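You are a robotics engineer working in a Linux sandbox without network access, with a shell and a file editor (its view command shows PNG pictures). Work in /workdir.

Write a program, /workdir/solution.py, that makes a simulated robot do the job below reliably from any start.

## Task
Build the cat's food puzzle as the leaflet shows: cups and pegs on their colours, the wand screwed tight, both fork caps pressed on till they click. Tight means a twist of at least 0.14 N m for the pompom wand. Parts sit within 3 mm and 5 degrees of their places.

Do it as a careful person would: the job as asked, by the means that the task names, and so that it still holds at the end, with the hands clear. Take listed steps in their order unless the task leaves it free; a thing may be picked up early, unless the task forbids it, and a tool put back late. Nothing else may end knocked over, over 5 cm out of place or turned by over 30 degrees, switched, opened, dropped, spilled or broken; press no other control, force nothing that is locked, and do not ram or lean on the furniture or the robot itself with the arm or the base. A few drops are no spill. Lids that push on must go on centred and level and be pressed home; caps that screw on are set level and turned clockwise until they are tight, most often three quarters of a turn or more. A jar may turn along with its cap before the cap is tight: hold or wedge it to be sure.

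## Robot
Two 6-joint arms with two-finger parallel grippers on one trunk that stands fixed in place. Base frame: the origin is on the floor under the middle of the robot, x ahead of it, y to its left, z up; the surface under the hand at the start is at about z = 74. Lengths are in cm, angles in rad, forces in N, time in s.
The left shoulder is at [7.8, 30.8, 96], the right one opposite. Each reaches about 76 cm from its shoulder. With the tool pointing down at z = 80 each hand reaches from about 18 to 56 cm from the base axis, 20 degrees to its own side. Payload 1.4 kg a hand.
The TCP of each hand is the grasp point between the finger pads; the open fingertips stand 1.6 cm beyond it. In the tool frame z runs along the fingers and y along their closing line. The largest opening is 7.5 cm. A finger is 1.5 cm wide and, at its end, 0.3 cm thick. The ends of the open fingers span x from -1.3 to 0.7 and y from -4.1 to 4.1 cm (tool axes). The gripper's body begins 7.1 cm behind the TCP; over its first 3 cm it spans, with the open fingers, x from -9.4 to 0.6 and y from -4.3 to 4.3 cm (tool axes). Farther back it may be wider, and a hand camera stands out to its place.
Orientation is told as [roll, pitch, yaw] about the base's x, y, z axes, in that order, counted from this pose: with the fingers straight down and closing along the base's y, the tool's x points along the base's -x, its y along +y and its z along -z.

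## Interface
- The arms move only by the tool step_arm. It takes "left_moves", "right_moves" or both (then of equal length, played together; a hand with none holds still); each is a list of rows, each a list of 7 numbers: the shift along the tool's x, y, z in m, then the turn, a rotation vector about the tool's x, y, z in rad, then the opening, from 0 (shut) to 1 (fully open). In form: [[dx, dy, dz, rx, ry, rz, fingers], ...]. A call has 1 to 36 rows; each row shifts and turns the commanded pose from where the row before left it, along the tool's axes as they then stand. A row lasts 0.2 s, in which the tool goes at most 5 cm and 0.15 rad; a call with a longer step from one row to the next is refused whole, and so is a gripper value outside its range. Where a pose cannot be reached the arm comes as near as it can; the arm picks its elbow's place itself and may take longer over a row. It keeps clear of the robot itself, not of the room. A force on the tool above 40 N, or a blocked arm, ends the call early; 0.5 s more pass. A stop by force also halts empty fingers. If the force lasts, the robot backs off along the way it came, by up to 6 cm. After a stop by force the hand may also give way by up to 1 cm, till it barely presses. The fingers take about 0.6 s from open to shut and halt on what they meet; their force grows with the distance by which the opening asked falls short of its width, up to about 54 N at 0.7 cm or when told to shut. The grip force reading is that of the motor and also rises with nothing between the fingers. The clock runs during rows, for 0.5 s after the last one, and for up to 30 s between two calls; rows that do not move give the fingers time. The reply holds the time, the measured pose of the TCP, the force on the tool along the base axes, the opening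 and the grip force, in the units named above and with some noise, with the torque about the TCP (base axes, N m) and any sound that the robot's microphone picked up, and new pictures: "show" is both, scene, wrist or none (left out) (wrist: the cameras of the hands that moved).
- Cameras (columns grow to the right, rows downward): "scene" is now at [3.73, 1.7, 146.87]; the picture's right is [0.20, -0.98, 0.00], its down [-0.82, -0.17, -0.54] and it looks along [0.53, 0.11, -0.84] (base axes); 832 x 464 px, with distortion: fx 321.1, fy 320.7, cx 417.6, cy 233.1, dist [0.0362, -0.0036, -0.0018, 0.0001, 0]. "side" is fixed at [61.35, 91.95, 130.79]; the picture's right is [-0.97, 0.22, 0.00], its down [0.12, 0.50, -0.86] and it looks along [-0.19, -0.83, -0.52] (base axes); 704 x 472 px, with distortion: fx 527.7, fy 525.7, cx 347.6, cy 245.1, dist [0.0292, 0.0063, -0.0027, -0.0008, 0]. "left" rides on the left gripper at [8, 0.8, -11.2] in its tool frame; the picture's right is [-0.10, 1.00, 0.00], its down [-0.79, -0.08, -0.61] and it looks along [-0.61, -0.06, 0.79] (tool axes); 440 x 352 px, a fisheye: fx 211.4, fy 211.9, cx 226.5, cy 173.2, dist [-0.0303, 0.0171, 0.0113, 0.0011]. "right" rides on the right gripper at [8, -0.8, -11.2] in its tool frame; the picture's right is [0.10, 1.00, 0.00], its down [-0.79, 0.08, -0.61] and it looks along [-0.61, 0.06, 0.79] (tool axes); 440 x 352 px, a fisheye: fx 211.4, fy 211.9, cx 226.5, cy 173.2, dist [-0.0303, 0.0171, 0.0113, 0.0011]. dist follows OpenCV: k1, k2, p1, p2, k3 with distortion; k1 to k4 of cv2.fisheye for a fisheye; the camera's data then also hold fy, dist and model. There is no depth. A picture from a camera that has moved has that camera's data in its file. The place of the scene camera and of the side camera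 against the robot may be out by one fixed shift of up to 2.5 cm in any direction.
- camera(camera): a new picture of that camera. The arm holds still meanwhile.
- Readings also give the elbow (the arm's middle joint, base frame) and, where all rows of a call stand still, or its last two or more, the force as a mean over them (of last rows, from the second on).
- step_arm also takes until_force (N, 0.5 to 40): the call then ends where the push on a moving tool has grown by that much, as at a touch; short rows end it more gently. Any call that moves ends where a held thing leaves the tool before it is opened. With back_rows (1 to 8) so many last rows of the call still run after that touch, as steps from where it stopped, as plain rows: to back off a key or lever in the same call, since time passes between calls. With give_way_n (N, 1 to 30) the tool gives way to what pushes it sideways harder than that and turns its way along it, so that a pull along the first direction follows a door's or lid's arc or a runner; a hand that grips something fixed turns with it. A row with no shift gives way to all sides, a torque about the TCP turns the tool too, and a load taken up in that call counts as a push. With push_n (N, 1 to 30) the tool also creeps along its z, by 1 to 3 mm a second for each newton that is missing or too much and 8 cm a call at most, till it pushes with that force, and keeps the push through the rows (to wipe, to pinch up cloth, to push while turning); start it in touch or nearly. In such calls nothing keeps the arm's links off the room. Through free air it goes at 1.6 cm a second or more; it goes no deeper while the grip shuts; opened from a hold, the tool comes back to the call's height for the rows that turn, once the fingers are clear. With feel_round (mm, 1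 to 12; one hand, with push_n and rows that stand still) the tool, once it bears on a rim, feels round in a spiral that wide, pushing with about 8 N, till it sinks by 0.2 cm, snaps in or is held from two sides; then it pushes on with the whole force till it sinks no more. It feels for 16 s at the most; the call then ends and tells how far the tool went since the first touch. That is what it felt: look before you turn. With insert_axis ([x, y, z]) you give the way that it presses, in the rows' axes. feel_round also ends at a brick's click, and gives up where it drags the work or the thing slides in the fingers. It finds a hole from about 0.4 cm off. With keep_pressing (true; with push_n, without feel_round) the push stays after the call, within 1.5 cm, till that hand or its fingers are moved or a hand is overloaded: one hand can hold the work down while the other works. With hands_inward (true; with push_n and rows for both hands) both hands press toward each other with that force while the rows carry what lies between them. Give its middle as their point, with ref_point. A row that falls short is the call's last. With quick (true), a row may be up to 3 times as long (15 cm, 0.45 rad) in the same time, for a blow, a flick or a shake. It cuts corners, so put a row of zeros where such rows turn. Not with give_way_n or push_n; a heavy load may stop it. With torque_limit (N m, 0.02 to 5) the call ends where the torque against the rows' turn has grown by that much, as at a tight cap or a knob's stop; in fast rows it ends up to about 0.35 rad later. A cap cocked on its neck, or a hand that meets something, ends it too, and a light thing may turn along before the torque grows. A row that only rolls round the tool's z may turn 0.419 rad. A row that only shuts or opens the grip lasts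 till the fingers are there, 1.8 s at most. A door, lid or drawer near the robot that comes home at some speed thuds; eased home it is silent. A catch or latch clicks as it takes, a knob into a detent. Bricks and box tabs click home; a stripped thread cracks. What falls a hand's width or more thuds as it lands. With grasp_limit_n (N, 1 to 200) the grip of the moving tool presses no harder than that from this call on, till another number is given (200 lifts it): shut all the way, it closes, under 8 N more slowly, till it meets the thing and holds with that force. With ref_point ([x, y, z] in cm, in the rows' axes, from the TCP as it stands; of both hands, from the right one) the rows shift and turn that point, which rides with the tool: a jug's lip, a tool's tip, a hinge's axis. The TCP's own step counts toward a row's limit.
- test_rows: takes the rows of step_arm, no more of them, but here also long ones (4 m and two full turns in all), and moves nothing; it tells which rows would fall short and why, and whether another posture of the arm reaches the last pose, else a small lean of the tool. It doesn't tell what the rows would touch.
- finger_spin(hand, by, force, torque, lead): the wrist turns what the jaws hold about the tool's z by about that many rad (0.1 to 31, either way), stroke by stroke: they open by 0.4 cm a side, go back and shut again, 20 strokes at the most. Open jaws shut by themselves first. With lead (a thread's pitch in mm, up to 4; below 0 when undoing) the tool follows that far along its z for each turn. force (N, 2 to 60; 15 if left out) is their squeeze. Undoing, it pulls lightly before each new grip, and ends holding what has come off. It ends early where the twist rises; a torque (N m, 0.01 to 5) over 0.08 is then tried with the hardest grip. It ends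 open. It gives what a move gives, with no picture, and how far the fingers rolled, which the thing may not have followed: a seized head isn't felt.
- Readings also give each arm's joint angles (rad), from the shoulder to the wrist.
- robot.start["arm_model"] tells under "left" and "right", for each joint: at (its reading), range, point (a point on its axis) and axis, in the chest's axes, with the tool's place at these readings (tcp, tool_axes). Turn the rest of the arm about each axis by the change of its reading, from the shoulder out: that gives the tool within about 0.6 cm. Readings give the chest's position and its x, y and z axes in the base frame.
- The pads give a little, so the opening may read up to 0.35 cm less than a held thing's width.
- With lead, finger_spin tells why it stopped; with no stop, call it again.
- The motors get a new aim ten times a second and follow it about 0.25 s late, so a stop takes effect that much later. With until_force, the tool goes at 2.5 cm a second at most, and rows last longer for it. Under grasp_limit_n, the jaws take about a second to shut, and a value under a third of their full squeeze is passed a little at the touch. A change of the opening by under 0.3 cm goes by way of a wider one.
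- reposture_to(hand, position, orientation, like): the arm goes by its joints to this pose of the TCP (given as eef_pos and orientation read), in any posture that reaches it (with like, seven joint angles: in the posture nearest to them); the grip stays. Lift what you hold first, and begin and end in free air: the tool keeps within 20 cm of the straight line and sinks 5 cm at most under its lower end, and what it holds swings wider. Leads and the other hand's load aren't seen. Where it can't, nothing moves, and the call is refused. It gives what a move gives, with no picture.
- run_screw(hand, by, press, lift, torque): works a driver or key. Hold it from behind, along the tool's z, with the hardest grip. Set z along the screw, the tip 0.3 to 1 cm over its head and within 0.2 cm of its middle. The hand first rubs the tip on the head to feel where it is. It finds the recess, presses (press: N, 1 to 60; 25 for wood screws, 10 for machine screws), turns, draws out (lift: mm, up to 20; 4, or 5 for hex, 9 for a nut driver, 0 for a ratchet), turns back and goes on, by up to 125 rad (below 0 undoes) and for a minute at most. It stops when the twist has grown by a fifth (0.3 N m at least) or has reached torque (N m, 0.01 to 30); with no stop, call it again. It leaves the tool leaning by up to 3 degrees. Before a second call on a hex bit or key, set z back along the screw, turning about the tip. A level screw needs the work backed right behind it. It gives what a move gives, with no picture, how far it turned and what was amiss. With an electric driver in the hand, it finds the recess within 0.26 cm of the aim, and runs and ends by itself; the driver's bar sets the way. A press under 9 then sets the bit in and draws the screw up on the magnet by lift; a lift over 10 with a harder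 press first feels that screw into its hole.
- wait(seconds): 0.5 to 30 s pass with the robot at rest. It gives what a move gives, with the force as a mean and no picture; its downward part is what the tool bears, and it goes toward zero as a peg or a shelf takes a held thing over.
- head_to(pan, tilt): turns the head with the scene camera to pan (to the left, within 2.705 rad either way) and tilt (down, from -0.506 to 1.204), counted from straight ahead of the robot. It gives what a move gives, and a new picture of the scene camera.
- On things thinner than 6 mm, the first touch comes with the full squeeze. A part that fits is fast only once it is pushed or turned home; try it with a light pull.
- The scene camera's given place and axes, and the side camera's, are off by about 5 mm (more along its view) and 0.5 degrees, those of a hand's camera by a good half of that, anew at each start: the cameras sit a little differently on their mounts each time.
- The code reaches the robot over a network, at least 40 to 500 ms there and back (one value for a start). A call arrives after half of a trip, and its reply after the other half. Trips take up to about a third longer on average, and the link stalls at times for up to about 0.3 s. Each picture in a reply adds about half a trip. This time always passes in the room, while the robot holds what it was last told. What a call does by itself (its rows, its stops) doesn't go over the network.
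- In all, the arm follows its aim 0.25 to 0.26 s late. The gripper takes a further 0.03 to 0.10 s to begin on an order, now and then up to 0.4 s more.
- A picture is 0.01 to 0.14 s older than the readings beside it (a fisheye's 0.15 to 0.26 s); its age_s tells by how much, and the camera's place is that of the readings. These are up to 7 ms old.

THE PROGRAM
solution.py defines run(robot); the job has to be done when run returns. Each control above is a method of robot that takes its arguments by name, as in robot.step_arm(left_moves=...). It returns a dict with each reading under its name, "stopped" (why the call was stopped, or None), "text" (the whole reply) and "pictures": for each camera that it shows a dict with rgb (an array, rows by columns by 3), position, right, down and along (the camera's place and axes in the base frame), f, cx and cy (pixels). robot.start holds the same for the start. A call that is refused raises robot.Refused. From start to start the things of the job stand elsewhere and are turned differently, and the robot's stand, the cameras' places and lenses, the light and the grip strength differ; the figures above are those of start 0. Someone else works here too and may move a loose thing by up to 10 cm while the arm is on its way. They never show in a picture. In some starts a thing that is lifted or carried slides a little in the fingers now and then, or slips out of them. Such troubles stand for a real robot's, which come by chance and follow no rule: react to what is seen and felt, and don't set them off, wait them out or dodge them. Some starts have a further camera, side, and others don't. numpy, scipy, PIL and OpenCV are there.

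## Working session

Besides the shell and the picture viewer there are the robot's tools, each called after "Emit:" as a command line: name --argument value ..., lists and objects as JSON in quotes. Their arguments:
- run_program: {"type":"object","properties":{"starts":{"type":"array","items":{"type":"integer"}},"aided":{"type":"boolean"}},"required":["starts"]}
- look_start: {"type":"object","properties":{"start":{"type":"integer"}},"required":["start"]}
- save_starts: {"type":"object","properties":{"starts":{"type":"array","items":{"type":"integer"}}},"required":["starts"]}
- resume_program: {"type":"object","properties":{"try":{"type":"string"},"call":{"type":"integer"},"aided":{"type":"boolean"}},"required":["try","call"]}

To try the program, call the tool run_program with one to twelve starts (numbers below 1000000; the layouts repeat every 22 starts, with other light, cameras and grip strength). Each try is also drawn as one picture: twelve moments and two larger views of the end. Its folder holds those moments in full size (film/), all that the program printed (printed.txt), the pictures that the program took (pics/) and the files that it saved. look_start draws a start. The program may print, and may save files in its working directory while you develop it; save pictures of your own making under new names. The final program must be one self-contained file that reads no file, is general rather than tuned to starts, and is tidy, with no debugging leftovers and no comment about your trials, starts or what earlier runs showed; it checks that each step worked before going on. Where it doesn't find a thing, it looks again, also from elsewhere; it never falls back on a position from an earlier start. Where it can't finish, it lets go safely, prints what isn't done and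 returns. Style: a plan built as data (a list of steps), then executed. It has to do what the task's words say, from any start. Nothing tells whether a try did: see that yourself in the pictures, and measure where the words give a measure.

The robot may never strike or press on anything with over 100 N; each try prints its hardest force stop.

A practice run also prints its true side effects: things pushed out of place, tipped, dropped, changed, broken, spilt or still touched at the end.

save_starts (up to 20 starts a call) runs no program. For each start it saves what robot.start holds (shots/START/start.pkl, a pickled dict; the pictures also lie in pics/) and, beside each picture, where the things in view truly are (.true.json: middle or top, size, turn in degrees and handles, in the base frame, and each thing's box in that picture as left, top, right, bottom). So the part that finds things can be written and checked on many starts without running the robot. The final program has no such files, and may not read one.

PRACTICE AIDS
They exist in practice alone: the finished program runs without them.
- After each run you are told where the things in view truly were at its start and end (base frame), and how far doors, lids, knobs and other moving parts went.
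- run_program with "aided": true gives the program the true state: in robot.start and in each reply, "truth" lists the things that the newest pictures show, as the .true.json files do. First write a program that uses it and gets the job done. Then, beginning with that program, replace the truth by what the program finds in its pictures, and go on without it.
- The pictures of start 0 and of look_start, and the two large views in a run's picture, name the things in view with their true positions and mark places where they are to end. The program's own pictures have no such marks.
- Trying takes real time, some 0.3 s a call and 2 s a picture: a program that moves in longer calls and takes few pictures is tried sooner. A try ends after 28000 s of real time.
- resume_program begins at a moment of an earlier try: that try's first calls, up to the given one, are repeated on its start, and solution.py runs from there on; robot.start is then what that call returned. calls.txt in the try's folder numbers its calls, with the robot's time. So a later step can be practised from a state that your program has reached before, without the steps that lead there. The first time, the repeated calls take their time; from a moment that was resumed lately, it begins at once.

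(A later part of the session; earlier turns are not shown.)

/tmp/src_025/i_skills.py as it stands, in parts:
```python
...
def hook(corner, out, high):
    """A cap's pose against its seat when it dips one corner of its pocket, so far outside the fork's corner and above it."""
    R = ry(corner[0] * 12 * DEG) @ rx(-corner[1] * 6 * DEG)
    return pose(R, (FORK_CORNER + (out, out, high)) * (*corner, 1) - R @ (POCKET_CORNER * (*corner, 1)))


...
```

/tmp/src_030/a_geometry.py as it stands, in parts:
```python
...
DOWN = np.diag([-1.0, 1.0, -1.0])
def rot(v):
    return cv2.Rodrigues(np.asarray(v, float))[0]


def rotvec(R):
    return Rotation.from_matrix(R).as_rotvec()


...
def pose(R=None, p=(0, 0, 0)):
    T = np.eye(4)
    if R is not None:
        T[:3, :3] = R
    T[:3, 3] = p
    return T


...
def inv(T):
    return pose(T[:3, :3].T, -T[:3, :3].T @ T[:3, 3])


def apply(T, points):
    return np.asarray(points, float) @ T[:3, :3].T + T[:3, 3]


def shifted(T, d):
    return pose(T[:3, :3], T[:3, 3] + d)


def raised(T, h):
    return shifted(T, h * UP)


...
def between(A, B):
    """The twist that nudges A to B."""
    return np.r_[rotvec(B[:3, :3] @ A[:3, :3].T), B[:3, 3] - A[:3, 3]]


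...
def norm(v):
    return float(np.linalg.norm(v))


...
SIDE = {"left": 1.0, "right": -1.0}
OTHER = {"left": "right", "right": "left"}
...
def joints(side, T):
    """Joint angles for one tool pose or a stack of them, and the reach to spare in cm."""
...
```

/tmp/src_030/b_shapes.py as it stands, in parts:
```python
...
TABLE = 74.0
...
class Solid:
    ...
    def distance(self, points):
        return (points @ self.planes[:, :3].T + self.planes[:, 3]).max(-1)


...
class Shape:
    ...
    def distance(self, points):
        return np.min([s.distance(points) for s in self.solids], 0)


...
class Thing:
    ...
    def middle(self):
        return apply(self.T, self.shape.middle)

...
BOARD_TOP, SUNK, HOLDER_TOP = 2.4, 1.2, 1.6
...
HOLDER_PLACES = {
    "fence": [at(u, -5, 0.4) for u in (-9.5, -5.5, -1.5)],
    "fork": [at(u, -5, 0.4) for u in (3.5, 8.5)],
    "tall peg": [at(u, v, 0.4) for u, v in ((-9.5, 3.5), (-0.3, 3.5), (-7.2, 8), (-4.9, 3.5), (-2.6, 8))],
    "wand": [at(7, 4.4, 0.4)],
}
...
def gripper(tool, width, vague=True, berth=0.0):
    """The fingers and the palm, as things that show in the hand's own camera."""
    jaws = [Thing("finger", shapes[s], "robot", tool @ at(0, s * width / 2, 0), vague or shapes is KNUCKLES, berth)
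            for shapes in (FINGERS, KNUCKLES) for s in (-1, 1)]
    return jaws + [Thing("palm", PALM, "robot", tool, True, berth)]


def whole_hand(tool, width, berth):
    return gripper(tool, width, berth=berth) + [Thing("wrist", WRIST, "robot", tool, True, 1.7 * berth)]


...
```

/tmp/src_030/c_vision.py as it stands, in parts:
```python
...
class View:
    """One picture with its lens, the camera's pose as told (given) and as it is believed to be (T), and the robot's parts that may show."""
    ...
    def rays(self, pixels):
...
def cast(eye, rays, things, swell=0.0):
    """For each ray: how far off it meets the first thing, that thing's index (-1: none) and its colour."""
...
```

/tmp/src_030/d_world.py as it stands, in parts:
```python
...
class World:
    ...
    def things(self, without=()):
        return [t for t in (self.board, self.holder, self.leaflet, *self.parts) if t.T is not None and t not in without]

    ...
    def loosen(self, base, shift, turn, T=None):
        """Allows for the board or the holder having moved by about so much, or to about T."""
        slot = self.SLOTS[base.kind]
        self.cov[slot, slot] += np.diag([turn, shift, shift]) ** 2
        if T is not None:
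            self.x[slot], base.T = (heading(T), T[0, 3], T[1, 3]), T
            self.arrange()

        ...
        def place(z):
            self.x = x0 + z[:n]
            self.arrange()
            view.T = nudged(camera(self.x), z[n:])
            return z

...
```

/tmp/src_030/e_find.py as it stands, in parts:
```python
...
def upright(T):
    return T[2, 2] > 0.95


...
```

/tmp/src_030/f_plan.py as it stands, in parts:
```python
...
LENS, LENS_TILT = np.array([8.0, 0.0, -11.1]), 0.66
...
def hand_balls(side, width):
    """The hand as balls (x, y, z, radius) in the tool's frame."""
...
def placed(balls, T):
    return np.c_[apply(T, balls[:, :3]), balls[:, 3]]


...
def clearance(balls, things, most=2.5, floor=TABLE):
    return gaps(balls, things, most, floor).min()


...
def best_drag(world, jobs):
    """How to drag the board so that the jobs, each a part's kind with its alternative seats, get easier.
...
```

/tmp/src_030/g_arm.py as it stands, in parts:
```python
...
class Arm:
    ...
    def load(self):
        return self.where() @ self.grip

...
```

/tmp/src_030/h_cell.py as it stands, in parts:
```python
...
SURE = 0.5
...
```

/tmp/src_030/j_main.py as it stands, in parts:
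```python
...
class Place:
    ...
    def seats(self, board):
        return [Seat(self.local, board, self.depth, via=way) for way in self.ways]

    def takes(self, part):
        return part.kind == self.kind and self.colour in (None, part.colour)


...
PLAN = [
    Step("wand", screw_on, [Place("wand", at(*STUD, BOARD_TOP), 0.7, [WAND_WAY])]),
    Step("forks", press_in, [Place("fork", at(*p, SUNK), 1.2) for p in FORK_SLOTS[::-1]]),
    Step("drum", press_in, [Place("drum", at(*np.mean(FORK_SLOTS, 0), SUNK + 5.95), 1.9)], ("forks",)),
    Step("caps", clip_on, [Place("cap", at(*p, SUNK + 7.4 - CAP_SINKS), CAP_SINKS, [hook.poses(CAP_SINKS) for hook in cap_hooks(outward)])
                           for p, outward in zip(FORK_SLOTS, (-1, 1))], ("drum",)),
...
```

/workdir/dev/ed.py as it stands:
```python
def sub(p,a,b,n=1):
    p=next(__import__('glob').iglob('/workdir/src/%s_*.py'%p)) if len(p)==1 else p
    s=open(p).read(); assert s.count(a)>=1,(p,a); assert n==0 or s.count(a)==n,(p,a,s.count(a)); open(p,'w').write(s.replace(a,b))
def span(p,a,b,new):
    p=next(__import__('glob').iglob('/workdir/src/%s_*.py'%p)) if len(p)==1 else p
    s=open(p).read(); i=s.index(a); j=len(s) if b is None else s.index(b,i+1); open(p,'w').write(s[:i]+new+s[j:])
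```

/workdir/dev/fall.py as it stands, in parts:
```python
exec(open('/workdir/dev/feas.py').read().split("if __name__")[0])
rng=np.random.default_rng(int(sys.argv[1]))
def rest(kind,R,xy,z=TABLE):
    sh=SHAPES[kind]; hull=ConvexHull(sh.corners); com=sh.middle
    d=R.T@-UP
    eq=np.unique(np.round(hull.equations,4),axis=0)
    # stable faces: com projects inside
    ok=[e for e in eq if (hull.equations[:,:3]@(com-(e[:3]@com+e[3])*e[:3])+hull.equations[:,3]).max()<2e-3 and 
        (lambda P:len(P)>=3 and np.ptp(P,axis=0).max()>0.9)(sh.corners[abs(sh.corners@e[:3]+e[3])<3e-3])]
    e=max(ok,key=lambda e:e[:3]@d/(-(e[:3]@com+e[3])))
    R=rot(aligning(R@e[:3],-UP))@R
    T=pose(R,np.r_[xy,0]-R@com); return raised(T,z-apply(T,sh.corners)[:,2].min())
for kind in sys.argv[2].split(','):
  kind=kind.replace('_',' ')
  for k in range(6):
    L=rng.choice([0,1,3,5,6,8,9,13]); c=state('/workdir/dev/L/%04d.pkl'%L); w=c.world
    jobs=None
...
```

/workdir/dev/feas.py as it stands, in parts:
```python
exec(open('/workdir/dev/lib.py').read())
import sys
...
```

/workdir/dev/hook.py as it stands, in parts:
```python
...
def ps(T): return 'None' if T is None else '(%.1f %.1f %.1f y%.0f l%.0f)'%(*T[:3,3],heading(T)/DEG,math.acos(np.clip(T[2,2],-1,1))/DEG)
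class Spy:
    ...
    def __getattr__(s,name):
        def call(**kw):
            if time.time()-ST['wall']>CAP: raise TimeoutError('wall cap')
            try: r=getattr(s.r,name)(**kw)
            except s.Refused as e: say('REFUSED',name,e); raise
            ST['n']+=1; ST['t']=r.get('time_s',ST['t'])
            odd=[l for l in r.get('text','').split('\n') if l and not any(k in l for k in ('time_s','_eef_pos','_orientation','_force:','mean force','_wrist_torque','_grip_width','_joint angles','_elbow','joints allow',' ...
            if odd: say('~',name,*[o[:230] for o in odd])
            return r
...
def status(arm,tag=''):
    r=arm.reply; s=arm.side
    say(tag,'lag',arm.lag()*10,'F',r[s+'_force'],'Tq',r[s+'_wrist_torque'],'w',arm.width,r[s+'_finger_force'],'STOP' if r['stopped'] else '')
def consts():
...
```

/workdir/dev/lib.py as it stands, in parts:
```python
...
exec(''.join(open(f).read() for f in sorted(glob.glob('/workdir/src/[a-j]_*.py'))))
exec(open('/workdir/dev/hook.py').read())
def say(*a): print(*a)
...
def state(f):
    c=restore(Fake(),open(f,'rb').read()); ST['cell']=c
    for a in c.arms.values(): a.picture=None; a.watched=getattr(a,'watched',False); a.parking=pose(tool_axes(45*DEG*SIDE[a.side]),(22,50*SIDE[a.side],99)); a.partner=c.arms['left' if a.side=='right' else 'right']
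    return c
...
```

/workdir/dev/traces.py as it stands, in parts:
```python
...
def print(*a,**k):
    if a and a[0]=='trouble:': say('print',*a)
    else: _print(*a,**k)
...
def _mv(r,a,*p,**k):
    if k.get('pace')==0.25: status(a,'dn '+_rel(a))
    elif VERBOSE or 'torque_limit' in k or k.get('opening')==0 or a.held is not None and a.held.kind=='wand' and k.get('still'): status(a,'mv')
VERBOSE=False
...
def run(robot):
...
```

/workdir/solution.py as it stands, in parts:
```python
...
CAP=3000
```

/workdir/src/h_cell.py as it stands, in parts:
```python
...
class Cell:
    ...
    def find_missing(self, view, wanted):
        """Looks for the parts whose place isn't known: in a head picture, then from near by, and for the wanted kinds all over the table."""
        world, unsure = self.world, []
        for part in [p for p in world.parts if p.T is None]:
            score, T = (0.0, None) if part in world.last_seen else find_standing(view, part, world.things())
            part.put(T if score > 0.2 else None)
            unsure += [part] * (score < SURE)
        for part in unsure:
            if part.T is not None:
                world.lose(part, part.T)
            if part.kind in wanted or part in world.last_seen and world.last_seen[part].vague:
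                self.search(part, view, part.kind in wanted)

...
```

Emit:
run_program --starts '[45,46,47,48,49,50,51,52,53,54,56,58]'

```text
start 45: the program ran to its end; ended at 99 s after 18 calls; force stops 0; side effects: none; picture: runs/030_start45/film.png
truly, at the start (base frame, cm): puzzle board middle [55.0, 1.3, 75.6], turned -88.0 degrees; treat cup middle [47.7, 56.0, 75.5], turned -102.0 degrees; cup lid middle [32.6, 8.6, 75.5], turned -160.0 degrees; treat cup middle [53.0, 36.3, 75.5], turned -86.0 degrees; cup lid middle [56.0, 27.9, 75.5], turned -158.0 degrees; treat cup middle [29.1, 22.0, 75.5], turned -94.0 degrees; cup lid middle [36.5, 48.5, 75.5], turned 107.0 degrees; wavy fence middle [52.5, -21.3, 76.6], turned -108.0 degrees; wavy fence middle [51.2, -25.1, 76.6], turned -108.0 degrees; wavy fence middle [50.0, -28.9, 76.6], turned -108.0 degrees; tall peg middle [64.1, -27.5, 77.9], turned -108.0 degrees; tall peg middle [60.5, -23.9, 77.9], turned -108.0 degrees; tall peg middle [57.7, -32.7, 77.9], turned -108.0 degrees; short peg middle [36.4, -31.8, 76.2], turned -116.0 degrees; short peg middle [31.1, -11.6, 76.2], turned 171.0 degrees; drum fork middle [48.5, -33.7, 78.1], turned -108.0 degrees
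truly, at the end (base frame, cm): puzzle board middle [55.0, 1.3, 75.6], turned -88.0 degrees; treat cup middle [47.7, 56.0, 75.5], turned -102.0 degrees; cup lid middle [32.6, 8.6, 75.5], turned -160.0 degrees; treat cup middle [53.0, 36.3, 75.5], turned -86.0 degrees; cup lid middle [56.0, 27.9, 75.5], turned -158.0 degrees; treat cup middle [29.1, 22.0, 75.5], turned -94.0 degrees; cup lid middle [36.5, 48.5, 75.5], turned 107.0 degrees; wavy fence middle [52.5, -21.3, 76.6], turned -108.0 degrees; wavy fence middle [51.2, -25.1, 76.6], turned -108.0 degrees; wavy fence middle [50.0, -28.9, 76.6], turned -108.0 degrees; tall peg middle [64.1, -27.5, 77.9], turned -108.0 degrees; tall peg middle [60.5, -23.9, 77.9], turned -108.0 degrees; tall peg middle [57.7, -32.7, 77.9], turned -108.0 degrees; short peg middle [36.4, -31.8, 76.2], turned -116.0 degrees; short peg middle [31.1, -11.6, 76.2], turned 171.0 degrees; drum fork middle [48.5, -33.7, 78.1], turned -108.0 degrees
 [part] * (score < SURE)
              ~~~~~~~^~~~~~~~~~~~~~~~
TypeError: can't multiply sequence by non-int of type 'numpy.bool'

start 46: the program ran to its end; ended at 100 s after 17 calls; force stops 0; side effects: none; picture: runs/030_start46/film.png
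truly, at the start (base frame, cm): puzzle board middle [54.5, 17.0, 75.6], turned -90.0 degrees; treat cup middle [35.3, 29.7, 75.5], turned -17.0 degrees; cup lid middle [43.1, 56.3, 75.5], turned -51.0 degrees; treat cup middle [52.4, 58.5, 75.5], turned 167.0 degrees; cup lid middle [47.6, 40.1, 75.5], turned 12.0 degrees; treat cup middle [33.5, 41.9, 75.5], turned -27.0 degrees; cup lid middle [73.0, 56.3, 75.5], turned -77.0 degrees; wavy fence middle [35.8, -9.5, 76.6], turned -66.0 degrees; wavy fence middle [37.5, -13.1, 76.6], turned -66.0 degrees; wavy fence middle [39.1, -16.8, 76.6], turned -66.0 degrees; tall peg middle [48.6, -6.2, 77.9], turned -66.0 degrees; tall peg middle [43.6, -6.0, 77.9], turned -66.0 degrees; tall peg middle [47.3, -14.4, 77.9], turned -66.0 degrees; short peg middle [38.4, 15.6, 76.2], turned -54.0 degrees; short peg middle [70.5, 14.2, 76.2], turned 69.0 degrees; drum fork middle [41.2, -21.3, 78.1], turned -66.0 degrees
truly, at the end (base frame, cm): puzzle board middle [54.5, 17.0, 75.6], turned -90.0 degrees; treat cup middle [35.3, 29.7, 75.5], turned -17.0 degrees; cup lid middle [43.1, 56.3, 75.5], turned -51.0 degrees; treat cup middle [52.4, 58.5, 75.5], turned 167.0 degrees; cup lid middle [47.6, 40.1, 75.5], turned 12.0 degrees; treat cup middle [33.5, 41.9, 75.5], turned -27.0 degrees; cup lid middle [73.0, 56.3, 75.5], turned -77.0 degrees; wavy fence middle [35.8, -9.5, 76.6], turned -66.0 degrees; wavy fence middle [37.5, -13.1, 76.6], turned -66.0 degrees; wavy fence middle [39.1, -16.8, 76.6], turned -66.0 degrees; tall peg middle [48.6, -6.2, 77.9], turned -66.0 degrees; tall peg middle [43.6, -6.0, 77.9], turned -66.0 degrees; tall peg middle [47.3, -14.4, 77.9], turned -66.0 degrees; short peg middle [38.4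, 15.6, 76.2], turned -54.0 degrees; short peg middle [70.5, 14.2, 76.2], turned 69.0 degrees; drum fork middle [41.2, -21.3, 78.1], turned -66.0 degrees
 [part] * (score < SURE)
              ~~~~~~~^~~~~~~~~~~~~~~~
TypeError: can't multiply sequence by non-int of type 'numpy.bool'

start 47: the program ran to its end; ended at 92 s after 17 calls; force stops 0; side effects: none; picture: runs/030_start47/film.png
truly, at the start (base frame, cm): puzzle board middle [54.1, 8.1, 75.6], turned -84.0 degrees; treat cup middle [51.7, 38.9, 75.5], turned -31.0 degrees; cup lid middle [43.9, 29.4, 75.5], turned -16.0 degrees; treat cup middle [73.2, 47.7, 75.5], turned -96.0 degrees; cup lid middle [55.2, 49.1, 75.5], turned 104.0 degrees; treat cup middle [33.5, 20.4, 75.5], turned -108.0 degrees; cup lid middle [43.7, 45.5, 75.5], turned -69.0 degrees; wavy fence middle [38.4, -19.7, 76.6], turned -83.0 degrees; wavy fence middle [38.9, -23.6, 76.6], turned -83.0 degrees; wavy fence middle [39.4, -27.6, 76.6], turned -83.0 degrees; tall peg middle [51.6, -20.4, 77.9], turned -83.0 degrees; tall peg middle [46.9, -18.6, 77.9], turned -83.0 degrees; tall peg middle [48.0, -27.8, 77.9], turned -83.0 degrees; short peg middle [72.4, -21.4, 76.2], turned 25.0 degrees; short peg middle [50.1, -11.8, 74.8], turned -171.0 degrees; drum fork middle [40.0, -32.6, 78.1], turned -83.0 degrees
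truly, at the end (base frame, cm): puzzle board middle [54.1, 8.1, 75.6], turned -84.0 degrees; treat cup middle [51.7, 38.9, 75.5], turned -31.0 degrees; cup lid middle [43.9, 29.4, 75.5], turned -16.0 degrees; treat cup middle [73.2, 47.7, 75.5], turned -96.0 degrees; cup lid middle [55.2, 49.1, 75.5], turned 104.0 degrees; treat cup middle [33.5, 20.4, 75.5], turned -108.0 degrees; cup lid middle [43.7, 45.5, 75.5], turned -69.0 degrees; wavy fence middle [38.4, -19.7, 76.6], turned -83.0 degrees; wavy fence middle [38.9, -23.6, 76.6], turned -83.0 degrees; wavy fence middle [39.4, -27.6, 76.6], turned -83.0 degrees; tall peg middle [51.6, -20.4, 77.9], turned -83.0 degrees; tall peg middle [46.9, -18.6, 77.9], turned -83.0 degrees; tall peg middle [48.0, -27.8, 77.9], turned -83.0 degrees; short peg middle [72.4, -21.4, 76.2], turned 25.0 degrees; short peg middle [50.1, -11.8, 74.8], turned -171.0 degrees; drum fork middle [40.0, -32.6, 78.1], turned -83.0 degrees
 [part] * (score < SURE)
              ~~~~~~~^~~~~~~~~~~~~~~~
TypeError: can't multiply sequence by non-int of type 'numpy.bool'

start 48: the program ran to its end; ended at 105 s after 19 calls; force stops 0; side effects: none; picture: runs/030_start48/film.png
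truly, at the start (base frame, cm): puzzle board middle [44.4, 0.6, 75.6], turned 2.0 degrees; treat cup middle [28.3, 21.4, 75.5], turned -96.0 degrees; cup lid middle [54.9, 19.7, 75.5], turned -29.0 degrees; treat cup middle [23.8, 30.4, 75.5], turned 46.0 degrees; cup lid middle [36.3, 18.7, 75.5], turned 125.0 degrees; treat cup middle [29.6, 38.8, 75.5], turned 50.0 degrees; cup lid middle [53.9, 30.0, 75.5], turned 147.0 degrees; wavy fence middle [38.4, -26.6, 76.6], turned -66.0 degrees; wavy fence middle [40.1, -30.3, 76.6], turned -66.0 degrees; wavy fence middle [41.7, -33.9, 76.6], turned -66.0 degrees; tall peg middle [51.2, -23.4, 77.9], turned -66.0 degrees; tall peg middle [46.2, -23.1, 77.9], turned -66.0 degrees; tall peg middle [49.9, -31.5, 77.9], turned -66.0 degrees; short peg middle [71.1, -42.3, 76.2], turned -42.0 degrees; short peg middle [59.5, -26.5, 74.8], turned -58.0 degrees; drum fork middle [43.7, -38.5, 78.1], turned -66.0 degrees
truly, at the end (base frame, cm): puzzle board middle [44.4, 0.6, 75.6], turned 2.0 degrees; treat cup middle [28.3, 21.4, 75.5], turned -96.0 degrees; cup lid middle [54.9, 19.7, 75.5], turned -29.0 degrees; treat cup middle [23.8, 30.4, 75.5], turned 46.0 degrees; cup lid middle [36.3, 18.7, 75.5], turned 125.0 degrees; treat cup middle [29.6, 38.8, 75.5], turned 50.0 degrees; cup lid middle [53.9, 30.0, 75.5], turned 147.0 degrees; wavy fence middle [38.4, -26.6, 76.6], turned -66.0 degrees; wavy fence middle [40.1, -30.3, 76.6], turned -66.0 degrees; wavy fence middle [41.7, -33.9, 76.6], turned -66.0 degrees; tall peg middle [51.2, -23.4, 77.9], turned -66.0 degrees; tall peg middle [46.2, -23.1, 77.9], turned -66.0 degrees; tall peg middle [49.9, -31.5, 77.9], turned -66.0 degrees; short peg middle [71.1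, -42.3, 76.2], turned -42.0 degrees; short peg middle [59.5, -26.5, 74.8], turned -58.0 degrees; drum fork middle [43.7, -38.5, 78.1], turned -66.0 degrees
 [part] * (score < SURE)
              ~~~~~~~^~~~~~~~~~~~~~~~
TypeError: can't multiply sequence by non-int of type 'numpy.bool'

start 49: the program ran to its end; ended at 94 s after 18 calls; force stops 0; side effects: none; picture: runs/030_start49/film.png
truly, at the start (base frame, cm): puzzle board middle [54.2, 19.3, 75.6], turned -88.0 degrees; treat cup middle [40.7, 41.0, 75.5], turned -61.0 degrees; cup lid middle [67.9, 58.1, 75.5], turned 109.0 degrees; treat cup middle [49.4, 40.5, 75.5], turned 116.0 degrees; cup lid middle [39.4, 64.0, 75.5], turned 149.0 degrees; treat cup middle [34.0, 12.3, 75.5], turned -48.0 degrees; cup lid middle [53.5, 48.9, 75.5], turned -13.0 degrees; wavy fence middle [38.1, -4.8, 76.6], turned -91.0 degrees; wavy fence middle [38.0, -8.8, 76.6], turned -91.0 degrees; wavy fence middle [37.9, -12.7, 76.6], turned -91.0 degrees; tall peg middle [51.0, -7.4, 77.9], turned -91.0 degrees; tall peg middle [46.6, -5.0, 77.9], turned -91.0 degrees; tall peg middle [46.4, -14.2, 77.9], turned -91.0 degrees; short peg middle [57.1, -1.0, 76.2], turned -12.0 degrees; short peg middle [65.7, -1.4, 76.2], turned 82.0 degrees; drum fork middle [37.8, -17.7, 78.1], turned -91.0 degrees
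truly, at the end (base frame, cm): puzzle board middle [54.2, 19.3, 75.6], turned -88.0 degrees; treat cup middle [40.7, 41.0, 75.5], turned -61.0 degrees; cup lid middle [67.9, 58.1, 75.5], turned 109.0 degrees; treat cup middle [49.4, 40.5, 75.5], turned 116.0 degrees; cup lid middle [39.4, 64.0, 75.5], turned 149.0 degrees; treat cup middle [34.0, 12.3, 75.5], turned -48.0 degrees; cup lid middle [53.5, 48.9, 75.5], turned -13.0 degrees; wavy fence middle [38.1, -4.8, 76.6], turned -91.0 degrees; wavy fence middle [38.0, -8.8, 76.6], turned -91.0 degrees; wavy fence middle [37.9, -12.7, 76.6], turned -91.0 degrees; tall peg middle [51.0, -7.4, 77.9], turned -91.0 degrees; tall peg middle [46.6, -5.0, 77.9], turned -91.0 degrees; tall peg middle [46.4, -14.2, 77.9], turned -91.0 degrees; short peg middle [57.1, -1.0, 76.2], turned -12.0 degrees; short peg middle [65.7, -1.4, 76.2], turned 82.0 degrees; drum fork middle [37.8, -17.7, 78.1], turned -91.0 degrees
 [part] * (score < SURE)
              ~~~~~~~^~~~~~~~~~~~~~~~
TypeError: can't multiply sequence by non-int of type 'numpy.bool'

start 50: the program ran to its end; ended at 93 s after 18 calls; force stops 0; side effects: none; picture: runs/030_start50/film.png
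truly, at the start (base frame, cm): puzzle board middle [44.8, 22.8, 75.6], turned 179.0 degrees; treat cup middle [66.1, 35.1, 75.5], turned -172.0 degrees; cup lid middle [69.8, 50.2, 75.5], turned -77.0 degrees; treat cup middle [45.6, 40.5, 75.5], turned -171.0 degrees; cup lid middle [29.1, 43.6, 75.5], turned 78.0 degrees; treat cup middle [38.3, 67.3, 75.5], turned -4.0 degrees; cup lid middle [60.1, 55.0, 75.5], turned 115.0 degrees; wavy fence middle [44.3, -11.2, 76.6], turned -74.0 degrees; wavy fence middle [45.4, -15.0, 76.6], turned -74.0 degrees; wavy fence middle [46.6, -18.8, 76.6], turned -74.0 degrees; tall peg middle [57.4, -9.7, 77.9], turned -74.0 degrees; tall peg middle [52.5, -8.8, 77.9], turned -74.0 degrees; tall peg middle [55.1, -17.6, 77.9], turned -74.0 degrees; short peg middle [45.0, 0.5, 76.2], turned -22.0 degrees; short peg middle [37.7, 9.5, 76.2], turned -90.0 degrees; drum fork middle [48.0, -23.6, 78.1], turned -74.0 degrees
truly, at the end (base frame, cm): puzzle board middle [44.8, 22.8, 75.6], turned 179.0 degrees; treat cup middle [66.1, 35.1, 75.5], turned -172.0 degrees; cup lid middle [69.8, 50.2, 75.5], turned -77.0 degrees; treat cup middle [45.6, 40.5, 75.5], turned -171.0 degrees; cup lid middle [29.1, 43.6, 75.5], turned 78.0 degrees; treat cup middle [38.3, 67.3, 75.5], turned -4.0 degrees; cup lid middle [60.1, 55.0, 75.5], turned 115.0 degrees; wavy fence middle [44.3, -11.2, 76.6], turned -74.0 degrees; wavy fence middle [45.4, -15.0, 76.6], turned -74.0 degrees; wavy fence middle [46.6, -18.8, 76.6], turned -74.0 degrees; tall peg middle [57.4, -9.7, 77.9], turned -74.0 degrees; tall peg middle [52.5, -8.8, 77.9], turned -74.0 degrees; tall peg middle [55.1, -17.6, 77.9], turned -74.0 degrees; short peg middle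 [45.0, 0.5, 76.2], turned -22.0 degrees; short peg middle [37.7, 9.5, 76.2], turned -90.0 degrees; drum fork middle [48.0, -23.6, 78.1], turned -74.0 degrees
 [part] * (score < SURE)
              ~~~~~~~^~~~~~~~~~~~~~~~
TypeError: can't multiply sequence by non-int of type 'numpy.bool'

start 51: the program ran to its end; ended at 90 s after 17 calls; force stops 0; side effects: none; picture: runs/030_start51/film.png
truly, at the start (base frame, cm): puzzle board middle [59.7, 1.7, 75.6], turned -94.0 degrees; treat cup middle [57.4, 42.3, 75.5], turned 5.0 degrees; cup lid middle [51.1, 25.9, 75.5], turned -10.0 degrees; treat cup middle [35.3, 39.1, 75.5], turned -13.0 degrees; cup lid middle [45.8, 50.5, 75.5], turned 173.0 degrees; treat cup middle [62.9, 50.0, 75.5], turned 156.0 degrees; cup lid middle [48.9, 42.6, 75.5], turned 63.0 degrees; wavy fence middle [46.1, -24.5, 76.6], turned -83.0 degrees; wavy fence middle [46.5, -28.5, 76.6], turned -83.0 degrees; wavy fence middle [47.0, -32.5, 76.6], turned -83.0 degrees; tall peg middle [59.3, -25.3, 77.9], turned -83.0 degrees; tall peg middle [54.5, -23.5, 77.9], turned -83.0 degrees; tall peg middle [55.6, -32.7, 77.9], turned -83.0 degrees; short peg middle [41.2, -13.4, 76.2], turned 51.0 degrees; short peg middle [74.1, -41.7, 76.2], turned 100.0 degrees; drum fork middle [47.6, -37.4, 78.1], turned -83.0 degrees
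truly, at the end (base frame, cm): puzzle board middle [59.7, 1.7, 75.6], turned -94.0 degrees; treat cup middle [57.4, 42.3, 75.5], turned 5.0 degrees; cup lid middle [51.1, 25.9, 75.5], turned -10.0 degrees; treat cup middle [35.3, 39.1, 75.5], turned -13.0 degrees; cup lid middle [45.8, 50.5, 75.5], turned 173.0 degrees; treat cup middle [62.9, 50.0, 75.5], turned 156.0 degrees; cup lid middle [48.9, 42.6, 75.5], turned 63.0 degrees; wavy fence middle [46.1, -24.5, 76.6], turned -83.0 degrees; wavy fence middle [46.5, -28.5, 76.6], turned -83.0 degrees; wavy fence middle [47.0, -32.5, 76.6], turned -83.0 degrees; tall peg middle [59.3, -25.3, 77.9], turned -83.0 degrees; tall peg middle [54.5, -23.5, 77.9], turned -83.0 degrees; tall peg middle [55.6, -32.7, 77.9], turned -83.0 degrees; short peg middle [41.2, -13.4, 76.2], turned 51.0 degrees; short peg middle [74.1, -41.7, 76.2], turned 100.0 degrees; drum fork middle [47.6, -37.4, 78.1], turned -83.0 degrees
 [part] * (score < SURE)
              ~~~~~~~^~~~~~~~~~~~~~~~
TypeError: can't multiply sequence by non-int of type 'numpy.bool'

start 52: the program ran to its end; ended at 92 s after 18 calls; force stops 0; side effects: none; picture: runs/030_start52/film.png
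truly, at the start (base frame, cm): puzzle board middle [46.9, -5.7, 75.6], turned 179.0 degrees; treat cup middle [59.1, 31.0, 75.5], turned -22.0 degrees; cup lid middle [51.0, 37.6, 75.5], turned -35.0 degrees; treat cup middle [39.1, 15.1, 75.5], turned -161.0 degrees; cup lid middle [27.6, 25.3, 75.5], turned -48.0 degrees; treat cup middle [31.3, 12.7, 75.5], turned -156.0 degrees; cup lid middle [45.3, 47.0, 75.5], turned -167.0 degrees; wavy fence middle [47.9, -25.8, 76.6], turned -88.0 degrees; wavy fence middle [48.0, -29.8, 76.6], turned -88.0 degrees; wavy fence middle [48.2, -33.8, 76.6], turned -88.0 degrees; tall peg middle [60.9, -27.6, 77.9], turned -88.0 degrees; tall peg middle [56.4, -25.5, 77.9], turned -88.0 degrees; tall peg middle [56.7, -34.7, 77.9], turned -88.0 degrees; short peg middle [37.1, -20.1, 76.2], turned 136.0 degrees; short peg middle [67.1, -47.4, 76.2], turned -64.0 degrees; drum fork middle [48.4, -38.8, 78.1], turned -88.0 degrees
truly, at the end (base frame, cm): puzzle board middle [46.9, -5.7, 75.6], turned 179.0 degrees; treat cup middle [59.1, 31.0, 75.5], turned -22.0 degrees; cup lid middle [51.0, 37.6, 75.5], turned -35.0 degrees; treat cup middle [39.1, 15.1, 75.5], turned -161.0 degrees; cup lid middle [27.6, 25.3, 75.5], turned -48.0 degrees; treat cup middle [31.3, 12.7, 75.5], turned -156.0 degrees; cup lid middle [45.3, 47.0, 75.5], turned -167.0 degrees; wavy fence middle [47.9, -25.8, 76.6], turned -88.0 degrees; wavy fence middle [48.0, -29.8, 76.6], turned -88.0 degrees; wavy fence middle [48.2, -33.8, 76.6], turned -88.0 degrees; tall peg middle [60.9, -27.6, 77.9], turned -88.0 degrees; tall peg middle [56.4, -25.5, 77.9], turned -88.0 degrees; tall peg middle [56.7, -34.7, 77.9], turned -88.0 degrees; short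 peg middle [37.1, -20.1, 76.2], turned 136.0 degrees; short peg middle [67.1, -47.4, 76.2], turned -64.0 degrees; drum fork middle [48.4, -38.8, 78.1], turned -88.0 degrees
 [part] * (score < SURE)
              ~~~~~~~^~~~~~~~~~~~~~~~
TypeError: can't multiply sequence by non-int of type 'numpy.bool'

start 53: the program ran to its end; ended at 106 s after 19 calls; force stops 0; side effects: none; picture: runs/030_start53/film.png
truly, at the start (base frame, cm): puzzle board middle [47.0, 5.7, 75.6], turned 170.0 degrees; treat cup middle [21.9, 22.3, 75.5], turned -97.0 degrees; cup lid middle [53.5, 24.8, 75.5], turned 125.0 degrees; treat cup middle [22.2, 36.0, 75.5], turned -3.0 degrees; cup lid middle [51.1, 40.5, 75.5], turned 34.0 degrees; treat cup middle [43.4, 31.3, 75.5], turned 55.0 degrees; cup lid middle [74.1, 36.0, 75.5], turned -109.0 degrees; wavy fence middle [44.0, -12.9, 76.6], turned -99.0 degrees; wavy fence middle [43.3, -16.8, 76.6], turned -99.0 degrees; wavy fence middle [42.7, -20.8, 76.6], turned -99.0 degrees; tall peg middle [56.4, -17.2, 77.9], turned -99.0 degrees; tall peg middle [52.4, -14.2, 77.9], turned -99.0 degrees; tall peg middle [50.9, -23.3, 77.9], turned -99.0 degrees; short peg middle [32.6, -28.3, 74.8], turned -103.0 degrees; short peg middle [59.9, -43.0, 76.2], turned -89.0 degrees; drum fork middle [41.9, -25.7, 78.1], turned -99.0 degrees
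truly, at the end (base frame, cm): puzzle board middle [47.0, 5.7, 75.6], turned 170.0 degrees; treat cup middle [21.9, 22.3, 75.5], turned -97.0 degrees; cup lid middle [53.5, 24.8, 75.5], turned 125.0 degrees; treat cup middle [22.2, 36.0, 75.5], turned -3.0 degrees; cup lid middle [51.1, 40.5, 75.5], turned 34.0 degrees; treat cup middle [43.4, 31.3, 75.5], turned 55.0 degrees; cup lid middle [74.1, 36.0, 75.5], turned -109.0 degrees; wavy fence middle [44.0, -12.9, 76.6], turned -99.0 degrees; wavy fence middle [43.3, -16.8, 76.6], turned -99.0 degrees; wavy fence middle [42.7, -20.8, 76.6], turned -99.0 degrees; tall peg middle [56.4, -17.2, 77.9], turned -99.0 degrees; tall peg middle [52.4, -14.2, 77.9], turned -99.0 degrees; tall peg middle [50.9, -23.3, 77.9], turned -99.0 degrees; short peg middle [32.6, -28.3, 74.8], turned -103.0 degrees; short peg middle [59.9, -43.0, 76.2], turned -89.0 degrees; drum fork middle [41.9, -25.7, 78.1], turned -99.0 degrees
 [part] * (score < SURE)
              ~~~~~~~^~~~~~~~~~~~~~~~
TypeError: can't multiply sequence by non-int of type 'numpy.bool'

start 54: the program ran to its end; ended at 99 s after 17 calls; force stops 0; side effects: none; picture: runs/030_start54/film.png
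truly, at the start (base frame, cm): puzzle board middle [54.2, 10.9, 75.6], turned -84.0 degrees; treat cup middle [35.1, 23.7, 75.5], turned -86.0 degrees; cup lid middle [26.7, 20.4, 75.5], turned -108.0 degrees; treat cup middle [40.6, 59.7, 75.5], turned -85.0 degrees; cup lid middle [49.4, 60.2, 75.5], turned 51.0 degrees; treat cup middle [37.0, 52.1, 75.5], turned -25.0 degrees; cup lid middle [41.5, 38.5, 75.5], turned -57.0 degrees; wavy fence middle [47.9, -15.4, 76.6], turned -82.0 degrees; wavy fence middle [48.4, -19.4, 76.6], turned -82.0 degrees; wavy fence middle [49.0, -23.4, 76.6], turned -82.0 degrees; tall peg middle [61.1, -15.9, 77.9], turned -82.0 degrees; tall peg middle [56.3, -14.3, 77.9], turned -82.0 degrees; tall peg middle [57.6, -23.4, 77.9], turned -82.0 degrees; short peg middle [36.5, 9.9, 76.2], turned -106.0 degrees; short peg middle [29.5, -4.1, 76.2], turned -162.0 degrees; drum fork middle [49.7, -28.3, 78.1], turned -82.0 degrees
truly, at the end (base frame, cm): puzzle board middle [54.2, 10.9, 75.6], turned -84.0 degrees; treat cup middle [35.1, 23.7, 75.5], turned -86.0 degrees; cup lid middle [26.7, 20.4, 75.5], turned -108.0 degrees; treat cup middle [40.6, 59.7, 75.5], turned -85.0 degrees; cup lid middle [49.4, 60.2, 75.5], turned 51.0 degrees; treat cup middle [37.0, 52.1, 75.5], turned -25.0 degrees; cup lid middle [41.5, 38.5, 75.5], turned -57.0 degrees; wavy fence middle [47.9, -15.4, 76.6], turned -82.0 degrees; wavy fence middle [48.4, -19.4, 76.6], turned -82.0 degrees; wavy fence middle [49.0, -23.4, 76.6], turned -82.0 degrees; tall peg middle [61.1, -15.9, 77.9], turned -82.0 degrees; tall peg middle [56.3, -14.3, 77.9], turned -82.0 degrees; tall peg middle [57.6, -23.4, 77.9], turned -82.0 degrees; short peg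 middle [36.5, 9.9, 76.2], turned -106.0 degrees; short peg middle [29.5, -4.1, 76.2], turned -162.0 degrees; drum fork middle [49.7, -28.3, 78.1], turned -82.0 degrees
 [part] * (score < SURE)
              ~~~~~~~^~~~~~~~~~~~~~~~
TypeError: can't multiply sequence by non-int of type 'numpy.bool'

start 56: the program ran to its end; ended at 93 s after 17 calls; force stops 0; side effects: none; picture: runs/030_start56/film.png
truly, at the start (base frame, cm): puzzle board middle [57.2, 11.6, 75.6], turned -95.0 degrees; treat cup middle [36.8, 7.3, 75.5], turned -55.0 degrees; cup lid middle [58.6, 46.1, 75.5], turned -74.0 degrees; treat cup middle [48.9, 49.7, 75.5], turned -133.0 degrees; cup lid middle [38.4, 60.0, 75.5], turned -165.0 degrees; treat cup middle [36.7, 34.6, 75.5], turned -100.0 degrees; cup lid middle [63.0, 33.4, 75.5], turned 158.0 degrees; wavy fence middle [47.5, -10.5, 76.6], turned -90.0 degrees; wavy fence middle [47.5, -14.5, 76.6], turned -90.0 degrees; wavy fence middle [47.5, -18.5, 76.6], turned -90.0 degrees; tall peg middle [60.5, -12.8, 77.9], turned -90.0 degrees; tall peg middle [56.0, -10.5, 77.9], turned -90.0 degrees; tall peg middle [56.0, -19.7, 77.9], turned -90.0 degrees; short peg middle [70.5, -23.8, 76.2], turned -170.0 degrees; short peg middle [36.8, -37.2, 76.2], turned 167.0 degrees; drum fork middle [47.5, -23.5, 78.1], turned -90.0 degrees
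truly, at the end (base frame, cm): puzzle board middle [57.2, 11.6, 75.6], turned -95.0 degrees; treat cup middle [36.8, 7.3, 75.5], turned -55.0 degrees; cup lid middle [58.6, 46.1, 75.5], turned -74.0 degrees; treat cup middle [48.9, 49.7, 75.5], turned -133.0 degrees; cup lid middle [38.4, 60.0, 75.5], turned -165.0 degrees; treat cup middle [36.7, 34.6, 75.5], turned -100.0 degrees; cup lid middle [63.0, 33.4, 75.5], turned 158.0 degrees; wavy fence middle [47.5, -10.5, 76.6], turned -90.0 degrees; wavy fence middle [47.5, -14.5, 76.6], turned -90.0 degrees; wavy fence middle [47.5, -18.5, 76.6], turned -90.0 degrees; tall peg middle [60.5, -12.8, 77.9], turned -90.0 degrees; tall peg middle [56.0, -10.5, 77.9], turned -90.0 degrees; tall peg middle [56.0, -19.7, 77.9], turned -90.0 degrees; short peg middle [70.5, -23.8, 76.2], turned -170.0 degrees; short peg middle [36.8, -37.2, 76.2], turned 167.0 degrees; drum fork middle [47.5, -23.5, 78.1], turned -90.0 degrees
 [part] * (score < SURE)
              ~~~~~~~^~~~~~~~~~~~~~~~
TypeError: can't multiply sequence by non-int of type 'numpy.bool'

start 58: the program ran to its end; ended at 104 s after 20 calls; force stops 0; side effects: none; picture: runs/030_start58/film.png
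truly, at the start (base frame, cm): puzzle board middle [42.2, 12.7, 75.6], turned 9.0 degrees; treat cup middle [57.7, 57.9, 75.5], turned 167.0 degrees; cup lid middle [39.8, 35.6, 75.5], turned -92.0 degrees; treat cup middle [30.8, 31.8, 75.5], turned -95.0 degrees; cup lid middle [48.1, 37.6, 75.5], turned -138.0 degrees; treat cup middle [23.8, 30.8, 75.5], turned -113.0 degrees; cup lid middle [67.5, 56.6, 75.5], turned -180.0 degrees; wavy fence middle [47.2, -8.3, 76.6], turned -86.0 degrees; wavy fence middle [47.5, -12.3, 76.6], turned -86.0 degrees; wavy fence middle [47.8, -16.3, 76.6], turned -86.0 degrees; tall peg middle [60.4, -9.7, 77.9], turned -86.0 degrees; tall peg middle [55.7, -7.7, 77.9], turned -86.0 degrees; tall peg middle [56.3, -16.9, 77.9], turned -86.0 degrees; short peg middle [38.7, -31.9, 76.2], turned 112.0 degrees; short peg middle [64.0, 10.6, 76.2], turned 85.0 degrees; drum fork middle [48.1, -21.3, 78.1], turned -86.0 degrees
truly, at the end (base frame, cm): puzzle board middle [42.2, 12.7, 75.6], turned 9.0 degrees; treat cup middle [57.7, 57.9, 75.5], turned 167.0 degrees; cup lid middle [39.8, 35.6, 75.5], turned -92.0 degrees; treat cup middle [30.8, 31.8, 75.5], turned -95.0 degrees; cup lid middle [48.1, 37.6, 75.5], turned -138.0 degrees; treat cup middle [23.8, 30.8, 75.5], turned -113.0 degrees; cup lid middle [67.5, 56.6, 75.5], turned -180.0 degrees; wavy fence middle [47.2, -8.3, 76.6], turned -86.0 degrees; wavy fence middle [47.5, -12.3, 76.6], turned -86.0 degrees; wavy fence middle [47.8, -16.3, 76.6], turned -86.0 degrees; tall peg middle [60.4, -9.7, 77.9], turned -86.0 degrees; tall peg middle [55.7, -7.7, 77.9], turned -86.0 degrees; tall peg middle [56.3, -16.9, 77.9], turned -86.0 degrees; short peg middle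 [38.7, -31.9, 76.2], turned 112.0 degrees; short peg middle [64.0, 10.6, 76.2], turned 85.0 degrees; drum fork middle [48.1, -21.3, 78.1], turned -86.0 degrees
 [part] * (score < SURE)
              ~~~~~~~^~~~~~~~~~~~~~~~
TypeError: can't multiply sequence by non-int of type 'numpy.bool'
```

```bash
cd /workdir && python3 - <<'EOF'
import sys; sys.path.insert(0,'/workdir/dev')
from ed import *
sub('h',"            unsure += [part] * (score < SURE)\n","            if score < SURE:\n                unsure.append(part)\n")
EOF
cat > dev/fake.py <<'EOF'
# kinematic stand-in robot for logic tests: python3 dev/fake.py LAYOUT SLIP_PROB SEED [statements]
exec(open('/workdir/dev/lib.py').read()); import sys,shutil
L,SLIP,SEED=int(sys.argv[1]),float(sys.argv[2]),int(sys.argv[3]); rng=np.random.default_rng(SEED)
W=state('/workdir/dev/L/%04d.pkl'%L).world
D='/workdir/runs/f_start%d'%L; shutil.rmtree(D,ignore_errors=True); os.makedirs(D); os.chdir(D)
exec(open('/workdir/dev/hook.py').read()); exec(open('/workdir/dev/traces.py').read()); CAP=1e9
src=open('/workdir/dev/fall.py').read(); exec(src[src.index('def rest'):src.index('for kind in sys')])
J={k:json.load(open(sorted(glob.glob('/workdir/runs/028_start17/pics/*_%s.json'%k))[1])) for k in('left','right','scene')}
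RAYS={}
def ground(p):
    P=apply(p.T,p.shape.corners); z=np.full(len(P),TABLE)
    for b,top in((W.board,BOARD_TOP),(W.holder,HOLDER_TOP)): z[b.shape.distance(apply(inv(b.T),P*(1,1,0)+(0,0,TABLE+.5)))<0]=TABLE+top
    return (P[:,2]-z).min()
def seat_of(p):
    S=[W.board.T@pl.local for s in PLAN for pl in s.places if pl.kind.replace('short','tall')==p.kind.replace('short','tall')]+[W.holder.T@T for T in HOLDER_PLACES.get(p.kind.replace('short','tall'),())]
    return next((T for T in S if norm((T-p.T)[:2,3])<(1.2 if p.kind=='cap' else .3) and p.T[2,2]>(.3 if p.kind=='drum' else .9) and p.T[2,3]<T[2,3]+2.5),None)
class Bot:
    Refused=KeyError
    def __init__(s):
        s.aim={k:pose(DOWN,(25,45*v,98)) for k,v in SIDE.items()}; s.T=dict(s.aim); s.w={k:7.5 for k in SIDE}; s.held={k:None for k in SIDE}; s.f={k:0 for k in SIDE}; s.t=0; s.turn=0; s.snap=set()
        s.start=s.reply(['left','right'])
    def pic(s,k):
        j=dict(J[k]); size=(464,832) if k=='scene' else (352,440)
        if k!='scene':
            C=s.T[k]@pose(rot(rotvec(np.array([[-.1*SIDE[k],1,0],[-.79,-.08*SIDE[k],-.61],[-.61,-.06*SIDE[k],.79]]).T)),LENS+(0,.8*SIDE[k],0)); j.update(position=C[:3,3],right=C[:3,0],down=C[:3,1],along=C[:3,2])
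        j['rgb']=np.zeros(size+(3,),np.uint8); v=View(j)
        if k not in RAYS: RAYS[k]=v.rays(np.mgrid[:size[0],:size[1]][::-1].reshape(2,-1).T)@v.T[:3,:3]
        hands=[t for h in SIDE for t in gripper(s.T[h],s.w[h])[:2 if h==k else 5]]
        c=cast(v.eye,RAYS[k]@v.T[:3,:3].T,W.things()+hands)[2].reshape(size+(3,))
        j['rgb']=np.uint8(np.clip(cv2.GaussianBlur(c,(0,0),.7)+rng.normal(0,2,c.shape),0,255)); return j
    def reply(s,show=(),**k):
        r=dict(time_s=s.t,stopped=None,text='',pictures={c:s.pic(c) for c in show})
        for h in SIDE: r.update({h+'_eef_pos':s.T[h][:3,3],h+'_orientation':Rotation.from_matrix(s.T[h][:3,:3]@DOWN).as_euler('xyz'),h+'_joint angles':np.insert(joints(h,s.T[h])[0],2,0),h+'_grip_width':s.w[h],h+'_force':[0,0,s.f[h]],h+'_wrist_torque':[0,0,.3*(s.turn>6)],h+'_finger_force':0})
        r.update(k); return r
    def release(s,h,fell=False):
        p=s.held[h][0]; s.held[h]=None
        if any(x and x[0] is p for x in s.held.values()): return
        T=None if fell else seat_of(p)
        if p.kind=='wand' and T is None: s.turn=0
        if T is not None: p.T=T; return
        if fell or not upright(p.T): p.T=rest(p.kind,Rotation.random(random_state=rng).as_matrix() if fell else p.T[:3,:3],p.middle[:2]+fell*rng.normal(0,4,2))
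        p.T=raised(p.T,-ground(p))
        if fell: say('### FELL',p.kind,ps(p.T))
    def step_arm(s,show='none',left_moves=None,right_moves=None,**o):
        h='left' if left_moves else 'right'; k={}; worst=(9,'')
        for r in left_moves or right_moves:
            assert norm(r[:3])<=.05 and norm(r[3:6])<=.15 and 0<=r[6]<=1
            was=s.T[h]; s.aim[h]=s.aim[h]@pose(rot(r[3:6]),np.array(r[:3])*100); s.T[h]=s.aim[h]; s.t+=.2; s.f[h]=0
            if s.held[h] and r[6]*7.5>s.w[h]: s.release(h)
            if s.held[h]:
                p,G=s.held[h]; p.T=s.T[h]@G; T=seat_of(p); gap=ground(p) if T is None else (p.T-T)[2,3]-.3*(p.kind=='wand' and s.turn==0)
                if gap<0: s.T[h]=raised(s.T[h],-gap); p.T=s.T[h]@G; s.f[h]=-gap*12
                if T is not None and p.kind=='cap' and s.f[h]>6: k['heard']='snap'
                if T is not None and p.kind=='wand' and 'torque_limit' in o: s.turn-=between(was,s.T[h])[2]
                if gap>4 and norm(r[:3])>.01 and rng.random()<SLIP: s.release(h,True)
            if not s.held[h]:
                if r[6]*7.5<s.w[h]-.05:
                    g=np.mgrid[-1.5:.61:.3,-s.w[h]/2:s.w[h]/2:.05,-1:1.5:.3].reshape(3,-1).T
                    for p in W.parts+[W.board]:
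                        y=g[p.shape.distance(apply(inv(p.T)@s.T[h],g))<0,1]
                        if len(y) and np.ptp(y)>r[6]*7.5 and p is not W.board: s.w[h]=np.ptp(y); p.T=shifted(p.T,-s.T[h][:3,1]*(y.max()+y.min())/2); s.held[h]=(p,inv(s.T[h])@p.T); break
                if not s.held[h]: s.w[h]=r[6]*7.5
            B=placed(hand_balls(h,round(s.w[h],1)),s.T[h])
            worst=min([worst]+[(clearance(B,[t],1),t.kind) for t in W.things([x[0] for x in s.held.values() if x])+whole_hand(s.T[OTHER[h]],s.w[OTHER[h]],0) if norm(t.middle-s.T[h][:3,3])<t.shape.radius+25])
        if worst[0]<-.25: say('### HIT %.2f %s'%worst,h)
        s.t+=.5; return s.reply([h] if show=='wrist' else [],**k)
    def test_rows(s,**k): return {'text':''}
    def head_to(s,**k): return s.reply(['scene'])
    def reposture_to(s,**k): s.aim[k['hand']]=s.T[k['hand']]; return s.reply()
jobs=[(place.kind,place.seats(W.board)) for step in PLAN for place in step.places if place.kind in ("wand","fork","drum","cap","fence")]
drag=best_drag(W,jobs)
if drag: W.loosen(W.board,0,0,drag[2][-1])
def bring_board_near(c): pass
for x in sys.argv[4:]: exec(x)
run(Bot())
print(L,'truly off:',[(p.kind,ps(p.T)) for p in W.parts if not any(pl.takes(p) and norm((W.board.T@pl.local-p.T)[:3,3])<.3 for s in PLAN for pl in s.places)])
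EOF
cat lg; (timeout 570 python3 dev/fake.py 4 0 1 > /tmp/fa 2>&1 & timeout 570 python3 dev/fake.py 13 0.02 1 > /tmp/fb 2>&1; wait); tail -n 5 /tmp/fa /tmp/fb
```

```text
#!/bin/sh
# lg run start from to [grep -v pattern]
awk -v a=$3 -v b=$4 '$1+0>=a && $1+0<=b && $2~/s$/' /workdir/runs/0$1_start$2/say.txt | grep -v 'stops so far' | grep -Ev "${5:-zzzz}" | sed -E 's/ +[0-9]+s +/ /; s/  +/ /g; s/\[ /[/g; s/, / /g' | cut -c1-${W:-170}
==> /tmp/fa <==

==> /tmp/fb <==
```

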